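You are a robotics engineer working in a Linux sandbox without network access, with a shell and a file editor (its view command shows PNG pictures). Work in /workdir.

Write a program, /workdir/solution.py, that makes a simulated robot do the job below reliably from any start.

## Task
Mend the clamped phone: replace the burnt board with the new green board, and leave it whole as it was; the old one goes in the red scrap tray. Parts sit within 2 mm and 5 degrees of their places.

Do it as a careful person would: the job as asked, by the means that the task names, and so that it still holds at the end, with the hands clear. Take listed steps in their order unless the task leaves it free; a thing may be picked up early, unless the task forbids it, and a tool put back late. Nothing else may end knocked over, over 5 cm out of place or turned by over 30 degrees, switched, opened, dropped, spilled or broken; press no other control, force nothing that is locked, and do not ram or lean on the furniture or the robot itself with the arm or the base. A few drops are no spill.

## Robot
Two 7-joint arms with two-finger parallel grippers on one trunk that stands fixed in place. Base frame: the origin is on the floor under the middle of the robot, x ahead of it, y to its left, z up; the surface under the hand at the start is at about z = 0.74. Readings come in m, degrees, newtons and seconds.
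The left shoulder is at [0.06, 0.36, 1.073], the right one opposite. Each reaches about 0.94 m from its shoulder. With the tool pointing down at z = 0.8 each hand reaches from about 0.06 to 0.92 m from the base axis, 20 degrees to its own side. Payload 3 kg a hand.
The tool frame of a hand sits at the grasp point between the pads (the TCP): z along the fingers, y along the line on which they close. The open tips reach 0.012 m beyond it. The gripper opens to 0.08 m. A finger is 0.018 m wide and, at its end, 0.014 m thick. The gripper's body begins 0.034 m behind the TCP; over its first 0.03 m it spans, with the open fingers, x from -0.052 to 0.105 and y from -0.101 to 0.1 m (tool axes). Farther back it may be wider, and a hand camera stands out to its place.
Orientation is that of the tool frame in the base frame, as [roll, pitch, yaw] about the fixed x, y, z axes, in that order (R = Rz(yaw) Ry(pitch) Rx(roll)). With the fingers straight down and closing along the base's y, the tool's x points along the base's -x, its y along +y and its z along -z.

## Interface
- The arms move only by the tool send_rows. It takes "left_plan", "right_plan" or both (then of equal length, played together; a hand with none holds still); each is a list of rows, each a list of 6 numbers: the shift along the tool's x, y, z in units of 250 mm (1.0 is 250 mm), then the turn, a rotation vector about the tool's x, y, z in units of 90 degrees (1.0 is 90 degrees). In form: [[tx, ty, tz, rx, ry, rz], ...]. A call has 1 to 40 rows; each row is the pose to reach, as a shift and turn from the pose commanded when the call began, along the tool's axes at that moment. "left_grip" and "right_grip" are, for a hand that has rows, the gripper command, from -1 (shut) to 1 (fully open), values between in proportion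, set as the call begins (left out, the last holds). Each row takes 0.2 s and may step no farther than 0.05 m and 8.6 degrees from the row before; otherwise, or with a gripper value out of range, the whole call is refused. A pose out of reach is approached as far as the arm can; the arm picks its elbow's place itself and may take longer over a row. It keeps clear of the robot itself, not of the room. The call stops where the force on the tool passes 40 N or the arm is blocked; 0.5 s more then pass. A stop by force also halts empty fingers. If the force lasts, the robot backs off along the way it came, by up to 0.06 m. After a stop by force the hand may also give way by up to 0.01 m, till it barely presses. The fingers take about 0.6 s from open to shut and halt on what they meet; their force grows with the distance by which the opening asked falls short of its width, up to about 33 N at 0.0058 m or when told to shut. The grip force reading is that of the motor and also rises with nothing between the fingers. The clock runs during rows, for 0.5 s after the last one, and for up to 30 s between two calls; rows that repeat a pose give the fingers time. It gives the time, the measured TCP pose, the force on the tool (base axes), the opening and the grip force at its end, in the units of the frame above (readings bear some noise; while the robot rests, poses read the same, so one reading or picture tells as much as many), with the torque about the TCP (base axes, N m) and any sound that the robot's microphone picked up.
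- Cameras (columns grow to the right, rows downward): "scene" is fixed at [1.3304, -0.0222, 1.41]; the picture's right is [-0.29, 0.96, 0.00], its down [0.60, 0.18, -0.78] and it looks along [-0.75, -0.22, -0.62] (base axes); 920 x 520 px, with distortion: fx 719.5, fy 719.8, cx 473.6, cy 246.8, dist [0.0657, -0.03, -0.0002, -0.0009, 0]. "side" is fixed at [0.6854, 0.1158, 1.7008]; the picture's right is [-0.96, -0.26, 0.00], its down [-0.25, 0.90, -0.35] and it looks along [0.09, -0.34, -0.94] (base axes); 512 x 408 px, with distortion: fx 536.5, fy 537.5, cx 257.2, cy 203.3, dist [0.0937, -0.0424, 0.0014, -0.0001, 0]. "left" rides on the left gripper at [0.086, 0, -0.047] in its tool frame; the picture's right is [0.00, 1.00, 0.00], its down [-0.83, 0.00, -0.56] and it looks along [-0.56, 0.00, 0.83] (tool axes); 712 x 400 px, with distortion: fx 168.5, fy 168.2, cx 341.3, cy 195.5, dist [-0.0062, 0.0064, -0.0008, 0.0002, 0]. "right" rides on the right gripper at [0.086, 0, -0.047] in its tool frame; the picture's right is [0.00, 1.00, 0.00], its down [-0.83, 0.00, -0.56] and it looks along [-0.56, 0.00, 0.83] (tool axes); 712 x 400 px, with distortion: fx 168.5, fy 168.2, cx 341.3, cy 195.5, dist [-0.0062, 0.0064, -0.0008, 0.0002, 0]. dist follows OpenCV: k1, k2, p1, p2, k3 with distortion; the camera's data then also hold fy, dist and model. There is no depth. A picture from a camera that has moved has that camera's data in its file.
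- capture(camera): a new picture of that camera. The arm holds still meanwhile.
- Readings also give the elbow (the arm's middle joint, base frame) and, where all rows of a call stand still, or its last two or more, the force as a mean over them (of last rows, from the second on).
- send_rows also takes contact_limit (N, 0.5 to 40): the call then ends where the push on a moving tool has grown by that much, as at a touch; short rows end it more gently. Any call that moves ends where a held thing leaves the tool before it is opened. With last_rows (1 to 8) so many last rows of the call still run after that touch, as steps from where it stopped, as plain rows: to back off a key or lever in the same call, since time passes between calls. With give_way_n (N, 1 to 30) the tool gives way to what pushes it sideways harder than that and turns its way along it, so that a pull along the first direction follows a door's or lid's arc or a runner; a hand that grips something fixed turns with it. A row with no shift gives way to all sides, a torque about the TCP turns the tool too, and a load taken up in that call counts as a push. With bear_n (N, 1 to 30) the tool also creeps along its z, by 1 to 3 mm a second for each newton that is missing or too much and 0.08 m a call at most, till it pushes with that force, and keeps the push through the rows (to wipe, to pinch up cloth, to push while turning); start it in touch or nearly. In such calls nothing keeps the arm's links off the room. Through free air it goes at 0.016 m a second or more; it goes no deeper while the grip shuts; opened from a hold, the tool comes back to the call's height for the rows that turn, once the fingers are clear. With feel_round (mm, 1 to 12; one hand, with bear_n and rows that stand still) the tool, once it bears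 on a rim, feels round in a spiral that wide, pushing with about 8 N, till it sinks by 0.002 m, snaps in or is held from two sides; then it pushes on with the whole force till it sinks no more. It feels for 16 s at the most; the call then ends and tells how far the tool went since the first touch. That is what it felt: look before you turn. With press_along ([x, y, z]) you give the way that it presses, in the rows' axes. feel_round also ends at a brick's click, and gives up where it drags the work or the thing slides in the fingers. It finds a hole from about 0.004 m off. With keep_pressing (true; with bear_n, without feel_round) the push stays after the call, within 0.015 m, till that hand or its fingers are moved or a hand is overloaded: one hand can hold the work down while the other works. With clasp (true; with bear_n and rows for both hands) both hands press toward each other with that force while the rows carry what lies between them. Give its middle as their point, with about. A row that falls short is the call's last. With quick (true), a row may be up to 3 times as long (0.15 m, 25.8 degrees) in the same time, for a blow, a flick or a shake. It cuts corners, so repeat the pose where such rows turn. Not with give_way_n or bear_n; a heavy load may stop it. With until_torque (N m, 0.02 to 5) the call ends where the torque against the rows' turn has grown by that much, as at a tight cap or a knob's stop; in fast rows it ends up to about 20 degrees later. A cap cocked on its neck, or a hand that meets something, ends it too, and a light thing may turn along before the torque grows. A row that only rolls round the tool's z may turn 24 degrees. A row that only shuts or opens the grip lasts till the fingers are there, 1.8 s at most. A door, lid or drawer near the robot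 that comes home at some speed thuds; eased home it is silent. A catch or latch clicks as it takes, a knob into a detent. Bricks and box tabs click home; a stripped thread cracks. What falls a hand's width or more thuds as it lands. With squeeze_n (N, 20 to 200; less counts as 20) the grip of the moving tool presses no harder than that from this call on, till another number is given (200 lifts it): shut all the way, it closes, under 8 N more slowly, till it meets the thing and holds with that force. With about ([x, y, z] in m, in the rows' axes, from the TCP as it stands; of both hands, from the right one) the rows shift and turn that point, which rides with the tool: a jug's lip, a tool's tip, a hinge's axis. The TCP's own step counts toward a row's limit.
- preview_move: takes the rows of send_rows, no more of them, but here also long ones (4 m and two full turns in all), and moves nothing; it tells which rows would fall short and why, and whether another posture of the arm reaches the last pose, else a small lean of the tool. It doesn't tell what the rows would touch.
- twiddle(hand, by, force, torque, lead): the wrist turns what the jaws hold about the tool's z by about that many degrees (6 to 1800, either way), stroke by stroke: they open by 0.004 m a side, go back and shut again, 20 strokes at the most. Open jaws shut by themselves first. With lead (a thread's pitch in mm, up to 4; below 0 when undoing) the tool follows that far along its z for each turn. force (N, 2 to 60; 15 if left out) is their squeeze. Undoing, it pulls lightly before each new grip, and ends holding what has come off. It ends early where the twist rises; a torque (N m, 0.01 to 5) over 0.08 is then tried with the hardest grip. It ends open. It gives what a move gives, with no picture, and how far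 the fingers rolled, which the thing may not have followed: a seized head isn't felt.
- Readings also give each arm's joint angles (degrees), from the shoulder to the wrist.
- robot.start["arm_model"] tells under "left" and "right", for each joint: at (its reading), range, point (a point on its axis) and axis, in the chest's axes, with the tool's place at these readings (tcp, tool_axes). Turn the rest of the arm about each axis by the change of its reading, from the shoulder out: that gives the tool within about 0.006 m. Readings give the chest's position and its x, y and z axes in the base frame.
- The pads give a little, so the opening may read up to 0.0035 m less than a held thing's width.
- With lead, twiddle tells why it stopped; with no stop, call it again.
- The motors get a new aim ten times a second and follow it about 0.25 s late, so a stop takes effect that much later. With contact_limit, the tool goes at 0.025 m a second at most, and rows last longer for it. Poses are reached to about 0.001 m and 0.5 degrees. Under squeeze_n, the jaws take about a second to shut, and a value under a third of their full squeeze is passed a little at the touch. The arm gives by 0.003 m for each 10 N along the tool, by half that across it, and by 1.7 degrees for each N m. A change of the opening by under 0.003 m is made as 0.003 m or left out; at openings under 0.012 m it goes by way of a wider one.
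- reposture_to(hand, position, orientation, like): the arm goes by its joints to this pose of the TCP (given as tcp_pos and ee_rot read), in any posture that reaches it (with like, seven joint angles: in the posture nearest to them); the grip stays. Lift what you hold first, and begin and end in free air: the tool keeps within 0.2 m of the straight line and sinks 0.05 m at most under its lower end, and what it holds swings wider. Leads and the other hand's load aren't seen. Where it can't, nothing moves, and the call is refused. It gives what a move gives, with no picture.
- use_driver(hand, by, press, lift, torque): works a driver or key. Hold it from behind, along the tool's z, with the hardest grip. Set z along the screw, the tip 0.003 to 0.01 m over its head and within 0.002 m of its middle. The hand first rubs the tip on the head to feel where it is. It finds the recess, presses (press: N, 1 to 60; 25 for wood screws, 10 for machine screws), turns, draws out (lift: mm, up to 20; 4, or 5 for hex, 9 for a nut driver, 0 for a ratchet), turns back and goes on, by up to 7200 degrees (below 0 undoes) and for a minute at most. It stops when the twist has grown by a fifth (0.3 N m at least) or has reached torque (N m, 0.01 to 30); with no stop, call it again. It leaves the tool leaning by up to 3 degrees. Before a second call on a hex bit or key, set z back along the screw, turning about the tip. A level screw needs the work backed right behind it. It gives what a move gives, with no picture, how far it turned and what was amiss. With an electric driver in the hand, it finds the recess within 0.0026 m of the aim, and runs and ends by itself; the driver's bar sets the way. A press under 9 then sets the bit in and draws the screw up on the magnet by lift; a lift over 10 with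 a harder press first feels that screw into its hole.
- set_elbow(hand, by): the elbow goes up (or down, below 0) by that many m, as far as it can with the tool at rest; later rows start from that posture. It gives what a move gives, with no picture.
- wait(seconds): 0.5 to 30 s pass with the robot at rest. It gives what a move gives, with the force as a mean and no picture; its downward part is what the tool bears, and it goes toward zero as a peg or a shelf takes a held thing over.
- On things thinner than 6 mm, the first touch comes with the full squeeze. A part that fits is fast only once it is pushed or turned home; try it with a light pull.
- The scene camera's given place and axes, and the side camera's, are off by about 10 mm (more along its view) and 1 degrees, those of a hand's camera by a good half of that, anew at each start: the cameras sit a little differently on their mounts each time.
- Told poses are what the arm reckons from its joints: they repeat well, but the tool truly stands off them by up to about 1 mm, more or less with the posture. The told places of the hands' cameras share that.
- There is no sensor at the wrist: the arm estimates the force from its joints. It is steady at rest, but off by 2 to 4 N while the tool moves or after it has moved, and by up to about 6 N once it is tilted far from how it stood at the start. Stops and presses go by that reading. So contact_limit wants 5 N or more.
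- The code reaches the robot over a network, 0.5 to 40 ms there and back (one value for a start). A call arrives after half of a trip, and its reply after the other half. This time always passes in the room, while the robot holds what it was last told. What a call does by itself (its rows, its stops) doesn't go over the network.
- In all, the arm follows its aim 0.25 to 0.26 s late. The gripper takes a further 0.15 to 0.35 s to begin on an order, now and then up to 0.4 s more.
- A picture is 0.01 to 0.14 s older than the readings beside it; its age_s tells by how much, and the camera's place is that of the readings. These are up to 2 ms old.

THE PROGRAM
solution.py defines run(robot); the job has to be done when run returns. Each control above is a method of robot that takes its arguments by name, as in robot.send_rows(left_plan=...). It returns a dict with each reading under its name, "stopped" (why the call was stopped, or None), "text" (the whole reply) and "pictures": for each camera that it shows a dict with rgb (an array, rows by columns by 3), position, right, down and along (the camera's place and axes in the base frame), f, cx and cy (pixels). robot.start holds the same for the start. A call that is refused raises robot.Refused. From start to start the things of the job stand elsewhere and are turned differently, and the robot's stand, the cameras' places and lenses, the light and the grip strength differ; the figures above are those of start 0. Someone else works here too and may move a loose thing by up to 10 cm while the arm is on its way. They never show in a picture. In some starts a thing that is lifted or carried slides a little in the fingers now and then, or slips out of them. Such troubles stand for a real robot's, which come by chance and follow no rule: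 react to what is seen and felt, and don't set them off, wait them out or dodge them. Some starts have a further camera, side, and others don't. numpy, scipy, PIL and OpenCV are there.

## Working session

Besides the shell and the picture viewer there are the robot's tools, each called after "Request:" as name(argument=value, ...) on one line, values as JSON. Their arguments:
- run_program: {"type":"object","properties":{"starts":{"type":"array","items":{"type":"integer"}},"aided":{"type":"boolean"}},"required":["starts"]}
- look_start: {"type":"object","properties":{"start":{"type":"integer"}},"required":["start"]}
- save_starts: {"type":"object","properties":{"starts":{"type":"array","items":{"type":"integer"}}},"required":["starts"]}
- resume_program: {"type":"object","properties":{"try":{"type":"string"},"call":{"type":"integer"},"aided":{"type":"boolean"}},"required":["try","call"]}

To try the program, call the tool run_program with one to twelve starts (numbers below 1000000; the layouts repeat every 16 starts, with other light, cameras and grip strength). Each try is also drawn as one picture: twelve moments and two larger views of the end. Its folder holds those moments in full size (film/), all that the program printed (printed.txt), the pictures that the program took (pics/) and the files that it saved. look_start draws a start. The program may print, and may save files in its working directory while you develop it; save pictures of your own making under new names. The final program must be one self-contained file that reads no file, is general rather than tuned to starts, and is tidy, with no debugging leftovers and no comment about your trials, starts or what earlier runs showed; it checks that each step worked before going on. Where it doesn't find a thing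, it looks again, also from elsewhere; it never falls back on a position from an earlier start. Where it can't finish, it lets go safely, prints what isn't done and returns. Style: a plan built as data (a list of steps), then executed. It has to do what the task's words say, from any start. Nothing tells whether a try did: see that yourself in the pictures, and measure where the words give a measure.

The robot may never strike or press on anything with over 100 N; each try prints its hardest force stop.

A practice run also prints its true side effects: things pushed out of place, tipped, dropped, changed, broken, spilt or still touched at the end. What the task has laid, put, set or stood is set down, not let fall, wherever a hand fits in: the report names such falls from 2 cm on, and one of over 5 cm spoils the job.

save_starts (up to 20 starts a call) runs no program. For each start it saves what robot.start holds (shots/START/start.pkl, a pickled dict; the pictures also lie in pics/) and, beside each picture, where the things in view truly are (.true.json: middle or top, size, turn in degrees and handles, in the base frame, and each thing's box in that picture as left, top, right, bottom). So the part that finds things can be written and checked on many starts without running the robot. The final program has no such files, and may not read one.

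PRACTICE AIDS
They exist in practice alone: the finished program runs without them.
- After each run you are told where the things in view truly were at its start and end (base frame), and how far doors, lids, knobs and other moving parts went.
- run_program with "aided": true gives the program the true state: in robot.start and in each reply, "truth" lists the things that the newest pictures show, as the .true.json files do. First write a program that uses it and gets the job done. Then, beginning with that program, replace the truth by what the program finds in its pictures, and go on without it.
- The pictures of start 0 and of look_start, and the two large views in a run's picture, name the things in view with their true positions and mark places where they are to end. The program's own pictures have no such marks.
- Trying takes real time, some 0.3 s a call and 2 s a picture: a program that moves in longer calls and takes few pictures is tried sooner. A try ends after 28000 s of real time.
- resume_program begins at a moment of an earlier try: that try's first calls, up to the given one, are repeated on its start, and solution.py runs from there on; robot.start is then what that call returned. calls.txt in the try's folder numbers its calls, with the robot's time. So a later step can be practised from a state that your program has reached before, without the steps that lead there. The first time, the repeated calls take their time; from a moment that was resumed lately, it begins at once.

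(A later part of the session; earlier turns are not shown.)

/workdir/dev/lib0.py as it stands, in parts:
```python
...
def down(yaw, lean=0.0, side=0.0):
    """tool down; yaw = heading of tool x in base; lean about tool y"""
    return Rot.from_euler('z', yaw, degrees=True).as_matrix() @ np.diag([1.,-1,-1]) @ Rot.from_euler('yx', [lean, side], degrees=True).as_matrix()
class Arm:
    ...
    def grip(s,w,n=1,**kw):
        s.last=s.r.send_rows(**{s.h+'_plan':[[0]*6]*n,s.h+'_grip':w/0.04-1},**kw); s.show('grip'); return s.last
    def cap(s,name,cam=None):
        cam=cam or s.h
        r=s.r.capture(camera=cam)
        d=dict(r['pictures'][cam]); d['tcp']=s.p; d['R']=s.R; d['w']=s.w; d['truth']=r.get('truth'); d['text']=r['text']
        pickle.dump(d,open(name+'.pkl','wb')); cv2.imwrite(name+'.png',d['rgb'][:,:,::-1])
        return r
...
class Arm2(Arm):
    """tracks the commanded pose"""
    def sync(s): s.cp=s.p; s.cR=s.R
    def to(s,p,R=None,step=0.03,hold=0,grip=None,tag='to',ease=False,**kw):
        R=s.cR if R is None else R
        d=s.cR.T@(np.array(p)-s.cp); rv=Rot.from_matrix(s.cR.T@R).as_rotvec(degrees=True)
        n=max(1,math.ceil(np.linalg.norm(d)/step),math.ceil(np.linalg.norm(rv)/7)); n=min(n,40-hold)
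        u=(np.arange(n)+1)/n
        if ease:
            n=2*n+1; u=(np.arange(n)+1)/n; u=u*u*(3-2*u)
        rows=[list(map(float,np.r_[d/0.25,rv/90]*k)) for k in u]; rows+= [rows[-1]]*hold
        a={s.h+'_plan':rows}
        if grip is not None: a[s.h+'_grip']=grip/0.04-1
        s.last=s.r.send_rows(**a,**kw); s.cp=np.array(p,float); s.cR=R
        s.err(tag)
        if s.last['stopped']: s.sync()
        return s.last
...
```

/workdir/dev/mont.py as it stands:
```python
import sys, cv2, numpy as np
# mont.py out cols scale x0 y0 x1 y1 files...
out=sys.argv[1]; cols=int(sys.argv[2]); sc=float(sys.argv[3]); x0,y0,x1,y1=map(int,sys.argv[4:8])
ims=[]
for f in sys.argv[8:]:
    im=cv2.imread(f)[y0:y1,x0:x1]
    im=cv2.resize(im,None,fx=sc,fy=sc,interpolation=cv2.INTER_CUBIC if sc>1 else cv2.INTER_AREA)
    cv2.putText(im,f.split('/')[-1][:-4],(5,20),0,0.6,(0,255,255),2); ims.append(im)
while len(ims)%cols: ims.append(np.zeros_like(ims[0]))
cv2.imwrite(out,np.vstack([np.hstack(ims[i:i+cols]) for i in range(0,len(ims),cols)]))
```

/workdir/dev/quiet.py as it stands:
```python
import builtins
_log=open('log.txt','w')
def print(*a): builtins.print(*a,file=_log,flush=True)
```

```bash
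cd /workdir; cat > dev/e8.py <<'E'
def run(robot):
    a=Arm2(robot); D=down(90); a.sync(); L=Arm2(robot,'left'); L.sync()
    a.to([0.70,-0.203,0.92],D)
    n=[0]
    def views(tag,c,zs=(0.835,),yaws=(90,50,10),close=True):
        for yaw in yaws:
            for z in zs:
                d=np.array([math.cos(math.radians(yaw)),math.sin(math.radians(yaw))])
                a.to([c[0]-0.06*d[0],c[1]-0.06*d[1],c[2]+z-0.79],down(yaw),hold=2); a.cap(f'k_{tag}_{n[0]:02d}'); n[0]+=1
        if close:
          for dy in (-0.04,-0.075,-0.11):
            a.to([c[0],c[1]+dy,c[2]+0.025],D,hold=2); a.cap(f'k_{tag}_{n[0]:02d}'); n[0]+=1
        a.to([c[0],c[1],0.84],D)
    def under(tag):
        a.to([0.6,-0.15,0.9],D)
        Rr=np.array([[0,0,1.],[1,0,0],[0,1,0]]).T
        Rr=np.array([[-1,0,0.],[0,0,1],[0,1,0]]).T
        a.to([0.55,-0.15,1.0],down(180))
        a.to([0.55,-0.06,1.0],Rr)
        Rl=np.array([[-1,0,0.],[0,0,-1],[0,-1,0]]).T
        L.to([0.55,0.1,1.0],Rl)
        L.to([0.60,-0.01,1.0],Rl,hold=2); print(a.last['right_joint angles'],L.last['left_joint angles']); L.cap('u_'+tag)
        L.to([0.55,0.1,1.0],Rl)
        a.to([0.55,-0.15,1.0],down(180)); a.to([0.6,-0.15,0.9],D)
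    def take(c,z,w):
        a.to([c[0],c[1],0.83],D,grip=w+0.014); a.to([c[0],c[1],z],D,step=0.008); a.grip(0)
        a.to(a.cp+[0,0,0.012],step=0.003); a.to([c[0],c[1],0.84])
    def put(c,z,w):
        a.to([c[0],c[1],0.84],D); a.to([c[0],c[1],z+0.012],D); a.to([c[0],c[1],z-0.002],D,contact_limit=6); a.grip(w+0.012); a.to([c[0],c[1],0.84],D)
    views('phone',[0.836,-0.203,0.79],zs=(0.83,0.88),yaws=(90,50,10))
    views('new',[0.714,-0.203,0.768],yaws=(90,),zs=(0.85,))
    take([0.836,-0.203],0.7925,0.052); under('cover'); put([0.68,0.02],0.7545,0.052)
    views('cover',[0.68,0.02,0.755],yaws=(90,))
    views('open',[0.836,-0.203,0.79])
    take([0.836,-0.1755],0.7975,0.046); under('keypad'); put([0.72,-0.105],0.7605,0.046)
    views('keypad',[0.72,-0.125,0.755],yaws=(90,))
    take([0.836,-0.231],0.7978,0.046); under('screen'); put([0.70,-0.31],0.7605,0.046)
    views('burnt',[0.836,-0.203,0.79],yaws=(90,))
    take([0.836,-0.203],0.7925,0.044); under('burnt'); put([0.55,0.02],0.7525,0.044)
    views('shell',[0.836,-0.203,0.79])
    take([0.714,-0.203],0.766,0.044); under('new'); put([0.47,0.02],0.7525,0.044)
    a.to([0.70,-0.25,0.86],D,hold=2); a.cap('k_pad')
    a.to([0.70,-0.33,0.83],D,hold=2); a.cap('k_screen')
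E
cat dev/quiet.py dev/lib0.py dev/e8.py > solution.py
```

```text
(no output)
```

Request:
run_program(starts=[0], aided=true)

```text
start 0: the program ran to its end; ended at 247 s after 181 calls; force stops 0; side effects: none; picture: runs/011_start0/film.png
truly, at the start (base frame, m): new green board middle [0.714, -0.203, 0.758], turned 180.0 degrees; small screen middle [0.836, -0.231, 0.787], turned -180.0 degrees; keypad middle [0.836, -0.176, 0.789], turned 180.0 degrees; rear shell middle [0.836, -0.203, 0.781], turned -180.0 degrees; front cover middle [0.836, -0.203, 0.785], turned -180.0 degrees; scrap top [0.631, -0.203, 0.752], turned 180.0 degrees; red scrap tray middle [0.631, -0.203, 0.757], turned 180.0 degrees; repair leaflet middle [0.825, -0.48, 0.873], turned -179.0 degrees
truly, at the end (base frame, m): new green board middle [0.714, -0.203, 0.758], turned 180.0 degrees; small screen middle [0.836, -0.231, 0.787], turned -180.0 degrees; keypad middle [0.836, -0.176, 0.789], turned 180.0 degrees; rear shell middle [0.836, -0.203, 0.781], turned -180.0 degrees; front cover middle [0.836, -0.203, 0.785], turned -180.0 degrees; scrap top [0.631, -0.203, 0.752], turned 180.0 degrees; phone vice middle [0.836, -0.203, 0.762], turned -180.0 degrees; repair leaflet middle [0.825, -0.48, 0.873], turned -179.0 degrees; repair job board middle [0.836, -0.213, 0.748], turned 180.0 degrees; red scrap tray middle [0.631, -0.203, 0.757], turned 180.0 degrees
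```

```bash
cd /workdir; grep -E 'stopped|^\[' runs/011_start0/log.txt | cut -c1-150 | head -20; ls runs/011_start0/*.png | wc -l; python3 dev/mont.py v.png 3 1.3 170 40 520 340 runs/011_start0/u_*.png runs/011_start0/k_pad.png
```

```text
[128.5, -26.9, -125.6, 124.6, 53.5, 94.2, -46.7] [32.7, 26.5, -15.7, 116.4, 108.8, 83.8, -51.9]
[49.3, 30.9, -56.8, 119.0, 73.0, 131.8, -63.0] [30.4, 26.3, -13.2, 116.3, 108.1, 82.9, -52.2]
[48.4, 29.9, -55.7, 119.3, 72.9, 130.7, -62.4] [30.9, 26.3, -13.6, 116.4, 108.2, 83.0, -52.2]
[47.8, 29.5, -54.9, 119.2, 72.3, 130.4, -62.1] [30.6, 26.2, -13.3, 116.4, 108.1, 82.9, -52.3]
[52.9, 34.0, -61.5, 119.0, 75.0, 134.6, -63.4] [30.7, 26.3, -13.5, 116.3, 108.2, 83.0, -52.2]
45
```

View /workdir/v.png

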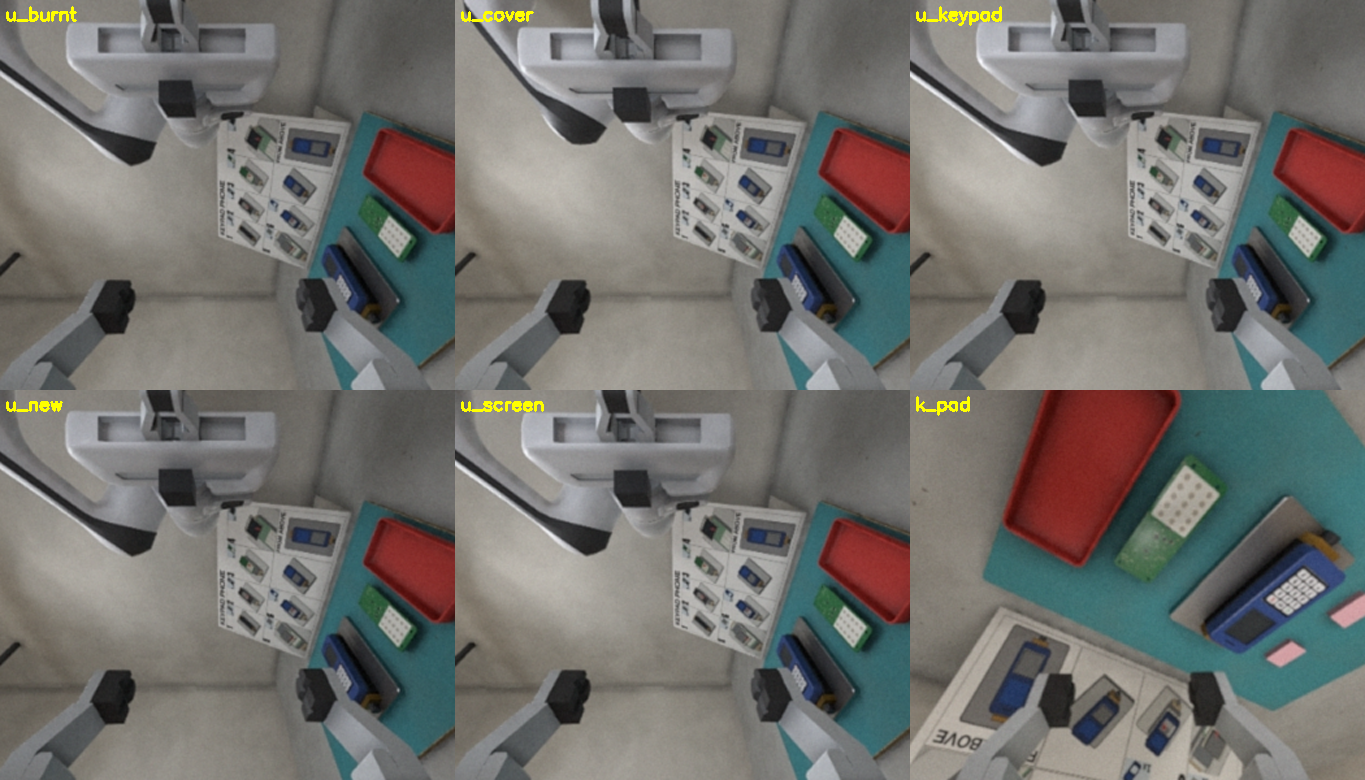

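```bash
cd /workdir; head -14 runs/011_start0/log.txt | cut -c1-130; python3 - <<'E'
import pickle
print(pickle.load(open('/workdir/runs/011_start0/k_phone_03.pkl','rb'))['text'])
E
cat runs/011_start0/calls.txt | head -12 | tr '\n' ';'
```

```text
to 3.2 [ 0.7   -0.203  0.92 ] e [-0.3  0.2 -0.4] [ 0.  -0.1  0.1] F [-1.9, 0.5, -0.7] w 0.08  
to 5.3 [ 0.836 -0.263  0.83 ] e [-0.2 -0.5 -0.1] [-0.1  0.   0. ] F [-1.9, 0.9, -0.6] w 0.08  
to 6.7 [ 0.836 -0.263  0.88 ] e [ 0.1 -0.4 -0.6] [-0.1  0.1 -0. ] F [-0.4, 0.5, -0.4] w 0.08  
to 8.8 [ 0.7974 -0.249   0.83  ] e [ 0.4 -0.5 -0.6] [ 0.   0.  -0.1] F [-0.8, 0.2, -0.7] w 0.08  
to 10.2 [ 0.7974 -0.249   0.88  ] e [ 0.1 -0.5  0.3] [ 0.   0.  -0.1] F [-1.2, 0.6, 0.0] w 0.08  
to 11.3 [ 0.7769 -0.2134  0.83  ] e [ 16.8 -28.6  40. ] [ 0.1 -0.  31.9] F [-2.4, -1.1, -2.5] w 0.08  
to 12.7 [ 0.7769 -0.2134  0.88  ] e [ 16.5 -28.4  39.7] [ 0.1 -0.  31.9] F [-1.6, -1.0, -0.1] w 0.08  
to 15.6 [ 0.836 -0.243  0.815] e [19.7  6.6 40.9] [-0.1  0.1 30.2] F [-1.4, 1.0, -1.4] w 0.08  
to 16.3 [ 0.836 -0.278  0.815] e [20.4 40.  41.2] [-0.1 -0.  30.1] F [-1.8, 0.7, -1.5] w 0.08  
to 17.3 [ 0.836 -0.313  0.815] e [21.  72.1 41. ] [-0.1 -0.  30.1] F [-1.5, 1.0, -1.6] w 0.08  
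to 19.6 [ 0.836 -0.203  0.84 ] e [-33.7  57.4  40.5] [-0.1 -0.  30.1] F [-0.7, 0.0, -1.7] w 0.08  
to 21.5 [ 0.714 -0.263  0.828] e [12.4  4.6 40.7] [-0.   0.  30.1] F [-1.7, -0.5, -1.1] w 0.08  
to 22.8 [ 0.714 -0.243  0.793] e [ 2.9  1.8 40.1] [-0.   0.  30.1] F [-2.3, 0.4, -1.0] w 0.08  
to 24.2 [ 0.714 -0.278  0.793] e [20.2  6.2 40.3] [-0.   0.  30.1] F [-0.3, -1.3, -1.7] w 0.08  
taken
1 3.2 s send_rows;2 5.3 s send_rows;3 5.4 s capture;4 6.7 s send_rows;5 6.7 s capture;6 8.8 s send_rows;7 8.8 s capture;8 10.2 s send_rows;9 10.2 s capture;10 11.3 s send_rows;11 11.3 s capture;12 12.7 s send_rows;
```

```bash
cd /workdir; sed -i 's/yaws=(90,50,10)/yaws=(90,135,180)/g' dev/e8.py; python3 - <<'E'
s=open('/workdir/dev/lib0.py').read()
s=s.replace("if s.last['stopped']: s.sync()","if np.linalg.norm(s.p-s.cp)>0.008 and not s.last['stopped']: print('SHORT',[l for l in s.last['text'].split('\\n') if not l.startswith(('left_','right_','chest'))]); s.sync()\n        if s.last['stopped']: s.sync()")
open('/workdir/dev/lib0.py','w').write(s)
s=open('/workdir/dev/e8.py').read()
s=s.replace("    views('phone'","    a.to([0.70,-0.203,0.92],down(10)); a.to([0.70,-0.203,0.92],D); a.sync()\n    views('phone'")
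open('/workdir/dev/e8.py','w').write(s)
E
cat dev/quiet.py dev/lib0.py dev/e8.py > solution.py
```

```text
(no output)
```

Request:
run_program(starts=[0], aided=true)

```text
start 0: the program ran to its end; ended at 243 s after 183 calls; force stops 1, the hardest at 40 N; side effects: none; picture: runs/012_start0/film.png
truly, at the start (base frame, m): new green board middle [0.714, -0.203, 0.758], turned 180.0 degrees; small screen middle [0.836, -0.231, 0.787], turned -180.0 degrees; keypad middle [0.836, -0.176, 0.789], turned 180.0 degrees; rear shell middle [0.836, -0.203, 0.781], turned -180.0 degrees; front cover middle [0.836, -0.203, 0.785], turned -180.0 degrees; scrap top [0.631, -0.203, 0.752], turned 180.0 degrees; red scrap tray middle [0.631, -0.203, 0.757], turned 180.0 degrees; repair leaflet middle [0.825, -0.48, 0.873], turned -179.0 degrees
truly, at the end (base frame, m): new green board middle [0.468, 0.019, 0.742], turned -180.0 degrees; small screen middle [0.699, -0.31, 0.75], turned -180.0 degrees; keypad middle [0.72, -0.104, 0.751], turned 180.0 degrees; rear shell middle [0.836, -0.203, 0.781], turned -180.0 degrees; front cover middle [0.673, 0.004, 0.747], turned 180.0 degrees; burnt board middle [0.549, 0.02, 0.742], turned -179.0 degrees; scrap top [0.631, -0.203, 0.752], turned -180.0 degrees; red scrap tray middle [0.631, -0.203, 0.757], turned -180.0 degrees; repair leaflet middle [0.825, -0.48, 0.873], turned -179.0 degrees; repair job board middle [0.836, -0.213, 0.748], turned -180.0 degrees; phone vice middle [0.836, -0.203, 0.762], turned -180.0 degrees
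```

```bash
cd /workdir; grep -E 'SHORT' runs/012_start0/log.txt | cut -c1-400 | head -5; head -5 runs/012_start0/log.txt | cut -c1-120;  python3 dev/mont.py v.png 3 1.3 170 40 520 340 runs/012_start0/u_*.png runs/012_start0/k_pad.png
```

```text
SHORT ['time: 13.9', 'right hand out of reach, approached as far as the arm can: row 5 (row 5: the arm is stretched; short by 0.01 m and 6.0 degrees)', "right joints allow a turn about the tool's z of: [50.0, -270.0]"]
SHORT ['time: 14.9', 'right hand out of reach, approached as far as the arm can: row 1 (row 1: the arm is stretched; short by 0.01 m and 5.0 degrees)', "right joints allow a turn about the tool's z of: [50.0, -270.0]"]
SHORT ['time: 15.9', 'right hand out of reach, approached as far as the arm can: row 1 (row 1: the arm is stretched; short by 0.004 m and 3.0 degrees)', "right joints allow a turn about the tool's z of: [50.0, -270.0]"]
SHORT ['time: 16.9', 'right hand out of reach, approached as far as the arm can: row 1 (row 1: the arm is stretched; short by 0.004 m and 3.0 degrees)', "right joints allow a turn about the tool's z of: [60.0, -270.0]"]
SHORT ['time: 62.2', 'right hand out of reach, approached as far as the arm can: row 7 (row 7: the arm would meet the other arm; short by 0.019 m and 0.0 degrees)', "right joints allow a turn about the tool's z of: [0.0, -360.0]"]
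to 3.2 [ 0.7   -0.203  0.92 ] e [-0.3  0.2 -0.4] [ 0.  -0.1  0.1] F [-1.9, 0.5, -0.7] w 0.08  
to 5.5 [ 0.7   -0.203  0.92 ] e [ 0.2 -0.1 -0.1] [ 0.  -0.1 32.2] F [-1.7, -0.1, 0.0] w 0.08  
to 8.4 [ 0.7   -0.203  0.92 ] e [-0.2 -0.1  0. ] [ 0.2  0.2 32.4] F [-0.3, -0.3, 0.3] w 0.08  
to 10.5 [ 0.836 -0.263  0.83 ] e [ 0.5 -0.6  0.1] [-0.2 -0.2  0.1] F [-1.7, 0.3, -0.9] w 0.08  
to 11.9 [ 0.836 -0.263  0.88 ] e [ 0.8 -0.1  0.6] [-0.2 -0.2  0.1] F [-1.9, 0.7, -1.0] w 0.08  
```

View /workdir/v.png

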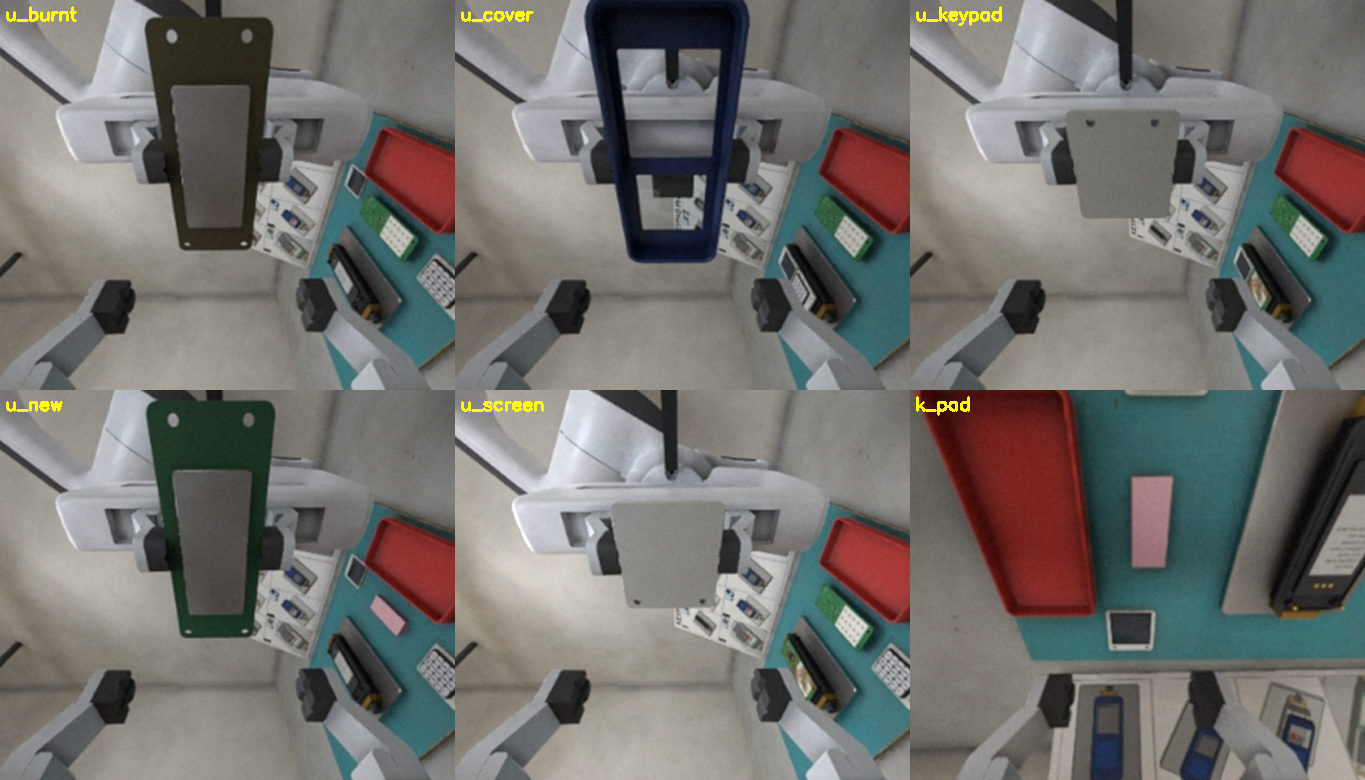

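```bash
cd /workdir; cat > dev/geo.py <<'E'
import pickle, glob, numpy as np, cv2
from scipy.spatial.transform import Rotation as Rot
from scipy.optimize import least_squares
def load(f): return pickle.load(open(f,'rb'))
def campose(d,corr):
    R=np.array([d['right'],d['down'],d['along']]).T; u,_,vt=np.linalg.svd(R); R=u@vt
    return R@Rot.from_rotvec(corr[3:6]).as_matrix(), d['position']+R@corr[:3]
def proj(d,P,corr):
    R,t=campose(d,corr); q=(P-t)@R; x=q[...,0]/q[...,2]; y=q[...,1]/q[...,2]
    k1,k2,p1,p2,k3=d['dist']; r2=x*x+y*y; g=1+k1*r2+k2*r2*r2
    s=1+corr[6] if len(corr)>6 else 1
    return np.stack([s*d['f']*(x*g+2*p1*x*y+p2*(r2+2*x*x))+d['cx'], s*d['fy']*(y*g+p1*(r2+2*y*y)+2*p2*x*y)+d['cy']],-1)
def ortho(d,c,hx,hy,res,corr):
    # image: columns = +y base (part X), rows = +x base (part -Y)
    Y,X=np.meshgrid(np.arange(-hy,hy+1e-9,res),np.arange(-hx,hx+1e-9,res))
    P=np.stack([c[0]+X,c[1]+Y,np.full_like(X,c[2])],-1); uv=proj(d,P,corr).astype(np.float32)
    return cv2.remap(d['rgb'],uv[...,0],uv[...,1],cv2.INTER_CUBIC),P,uv
E
cat > t.py <<'E'
import sys; sys.path.insert(0,'dev')
from geo import *
obs=[]
for f in sorted(glob.glob('runs/012_start0/k_phone_*.pkl')+glob.glob('runs/012_start0/k_open_*.pkl')):
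    d=load(f); im,P,uv=ortho(d,[0.836,-0.179,0.792],0.03,0.035,0.0002,np.zeros(6))
    g=im.mean(2); m=(g>0.72*np.percentile(g,97)).astype(np.uint8)
    cs,_=cv2.findContours(m,cv2.RETR_LIST,cv2.CHAIN_APPROX_NONE); pts=[]
    for c in cs:
        h=cv2.convexHull(c); A=cv2.contourArea(h)*0.04
        if 35<A<95:
            M=cv2.moments(h); pts.append([M['m10']/M['m00'],M['m01']/M['m00']])
    print(f[-14:],len(pts),d['tcp'],end='; ')
    if len(pts)==15:
        pts=np.array(pts); pts=pts[np.argsort(pts[:,1])].reshape(3,5,2); pts=np.array([r[np.argsort(r[:,0])] for r in pts]).reshape(-1,2)
        px=np.array([cv2.getRectSubPix(np.ascontiguousarray(uv[...,k]),(1,1),tuple(p))[0,0] for p in pts for k in (0,1)]).reshape(-1,2)
        obs.append((d,px))
I,J=np.meshgrid(np.arange(3)-1,np.arange(5)-2,indexing='ij'); I=I.ravel();J=J.ravel()
def res(x):
    c,s=np.cos(x[8]),np.sin(x[8]); a=I*x[9]; b=J*x[10]
    P=np.stack([x[6]+c*a-s*b,x[7]+s*a+c*b,np.full(15,0.792)],-1)
    return np.concatenate([(proj(d,P,x[:6])-px).ravel() for d,px in obs])
r=least_squares(res,np.r_[np.zeros(6),0.836,-0.179,0,0.011,0.0075],x_scale=1e-3)
print(len(obs)); print(np.round(r.x*1000,2)); print(np.round(r.fun.reshape(len(obs),15,2).mean(1),2).tolist(), np.round(r.fun.reshape(len(obs),15,2).std(1),2).max())
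np.save('dev/corr0.npy',r.x[:6])
E
python3 t.py
```

```text
/k_open_17.pkl 5 [ 0.8356 -0.2645  0.8339]; /k_open_18.pkl 10 [ 0.8598 -0.2537  0.8339]; /k_open_19.pkl 13 [ 0.86   -0.2513  0.8342]; /k_open_20.pkl 13 [ 0.8359 -0.2433  0.815 ]; /k_open_21.pkl 10 [ 0.8356 -0.2777  0.8144]; /k_open_22.pkl 0 [ 0.8362 -0.3128  0.8152]; k_phone_00.pkl 9 [ 0.8365 -0.2636  0.8301]; k_phone_01.pkl 6 [ 0.8368 -0.2631  0.8806]; k_phone_02.pkl 9 [ 0.8603 -0.2539  0.8515]; k_phone_03.pkl 8 [ 0.8606 -0.2541  0.8542]; k_phone_04.pkl 9 [ 0.86   -0.2507  0.853 ]; k_phone_05.pkl 11 [ 0.8598 -0.248   0.8541]; k_phone_06.pkl 13 [ 0.8358 -0.2428  0.814 ]; k_phone_07.pkl 8 [ 0.8357 -0.278   0.8148]; k_phone_08.pkl 0 [ 0.8363 -0.3128  0.8145]; Traceback (most recent call last):
  File "/workdir/t.py", line 22, in <module>
    r=least_squares(res,np.r_[np.zeros(6),0.836,-0.179,0,0.011,0.0075],x_scale=1e-3)
    return func(*args, **kwargs)
    vector_fun = VectorFunction(
        fun_wrapped,
    ...<6 lines>...
        workers=workers
    )
    self._update_fun()
    ~~~~~~~~~~~~~~~~^^
    self.f = self.fun_wrapped(xp_copy(self.x))
             ~~~~~~~~~~~~~~~~^^^^^^^^^^^^^^^^^
    return np.atleast_1d(self.fun(x))
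                         ~~~~~~~~^^^
    return self.f(x, *self.args, **self.kwargs)
           ~~~~~~^^^^^^^^^^^^^^^^^^^^^^^^^^^^^^
  File "/workdir/t.py", line 21, in res
    return np.concatenate([(proj(d,P,x[:6])-px).ravel() for d,px in obs])
           ~~~~~~~~~~~~~~^^^^^^^^^^^^^^^^^^^^^^^^^^^^^^^^^^^^^^^^^^^^^^^^
ValueError: need at least one array to concatenate
```

```bash
cd /workdir; cat > dev/orth.py <<'E'
import sys; sys.path.insert(0,'/workdir/dev')
from geo import *
def panel(f,c,corr,hx=0.032,hy=0.068,res=0.0001):
    im,P,uv=ortho(load(f),c,hx,hy,res,corr); im=np.ascontiguousarray(im[:,:,::-1]); im=(255*(im/255.)**0.75).astype(np.uint8)
    H,W=im.shape[:2]
    for k in range(-100,101,5):
        x=int(round((k/1000+hy)/res)); y=int(round((k/1000+hx)/res))
        cv2.line(im,(x,0),(x,12),(0,255,255),1); cv2.line(im,(0,y),(12,y),(0,255,255),1)
        if k%10==0:
            cv2.putText(im,str(k),(x-10,26),0,0.45,(0,255,255),1); cv2.putText(im,str(k),(14,y+5),0,0.45,(0,255,255),1)
            for j in range(-100,101,10): cv2.circle(im,(x,int(round((j/1000+hx)/res))),1,(0,0,255),-1)
    return im
E
cat > t.py <<'E'
import sys; sys.path.insert(0,'dev')
from orth import *
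d='runs/012_start0/'
# photometric calibration between views on the key plane
fs=[d+f'k_phone_0{i}.pkl' for i in (0,1,2,4,6,7)]+[d+f'k_open_{i}.pkl' for i in (17,18,19,20,21)]
ds=[load(f) for f in fs]
def res(x,s):
    ims=[]
    for q in ds:
        R=x.copy()
        Y,X=np.meshgrid(np.arange(-0.019,0.019,0.0004),np.arange(-0.016,0.016,0.0004))
        P=np.stack([0.836+X,-0.179+Y,np.full_like(X,0.792)],-1); uv=proj(q,P,x)
        from scipy.ndimage import map_coordinates, gaussian_filter
        g=map_coordinates(q.setdefault('g',q['rgb'].mean(2)),[uv[...,1],uv[...,0]],order=1); g=gaussian_filter(g,s); g=g-gaussian_filter(g,12)
        ims.append((g-g.mean())/g.std())
    ims=np.array(ims); return (ims-ims.mean(0)).ravel()
x=np.zeros(6)
for s in (6,3,1.5):
    r=least_squares(res,x,args=(s,),x_scale=1e-3,diff_step=None); x=r.x; print(np.round(x*1000,2),r.fun.std())
np.save('dev/corr0.npy',x)
cv2.imwrite('v.png',np.vstack([panel(d+'k_phone_06.pkl',[0.836,-0.203,0.791],x),panel(d+'k_open_21.pkl',[0.836,-0.203,0.789],x)]))
E
python3 t.py; ls runs/012_start0/k_*.pkl | sed 's/.*k_//;s/.pkl//' | tr '\n' ' '
```

```text
[-2.72  4.67 -6.26 -9.37  6.18 13.1 ] 0.6785013524336437
[-2.72  4.67 -6.26 -9.37  6.18 13.1 ] 0.6115120860837976
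[-2.72  4.67 -6.26 -9.37  6.18 13.1 ] 0.6245295439669329
burnt_27 burnt_28 burnt_29 burnt_30 cover_13 cover_14 cover_15 cover_16 keypad_23 keypad_24 keypad_25 keypad_26 new_09 new_10 new_11 new_12 open_17 open_18 open_19 open_20 open_21 open_22 pad phone_00 phone_01 phone_02 phone_03 phone_04 phone_05 phone_06 phone_07 phone_08 screen shell_31 shell_32 shell_33 shell_34 shell_35 shell_36 
```

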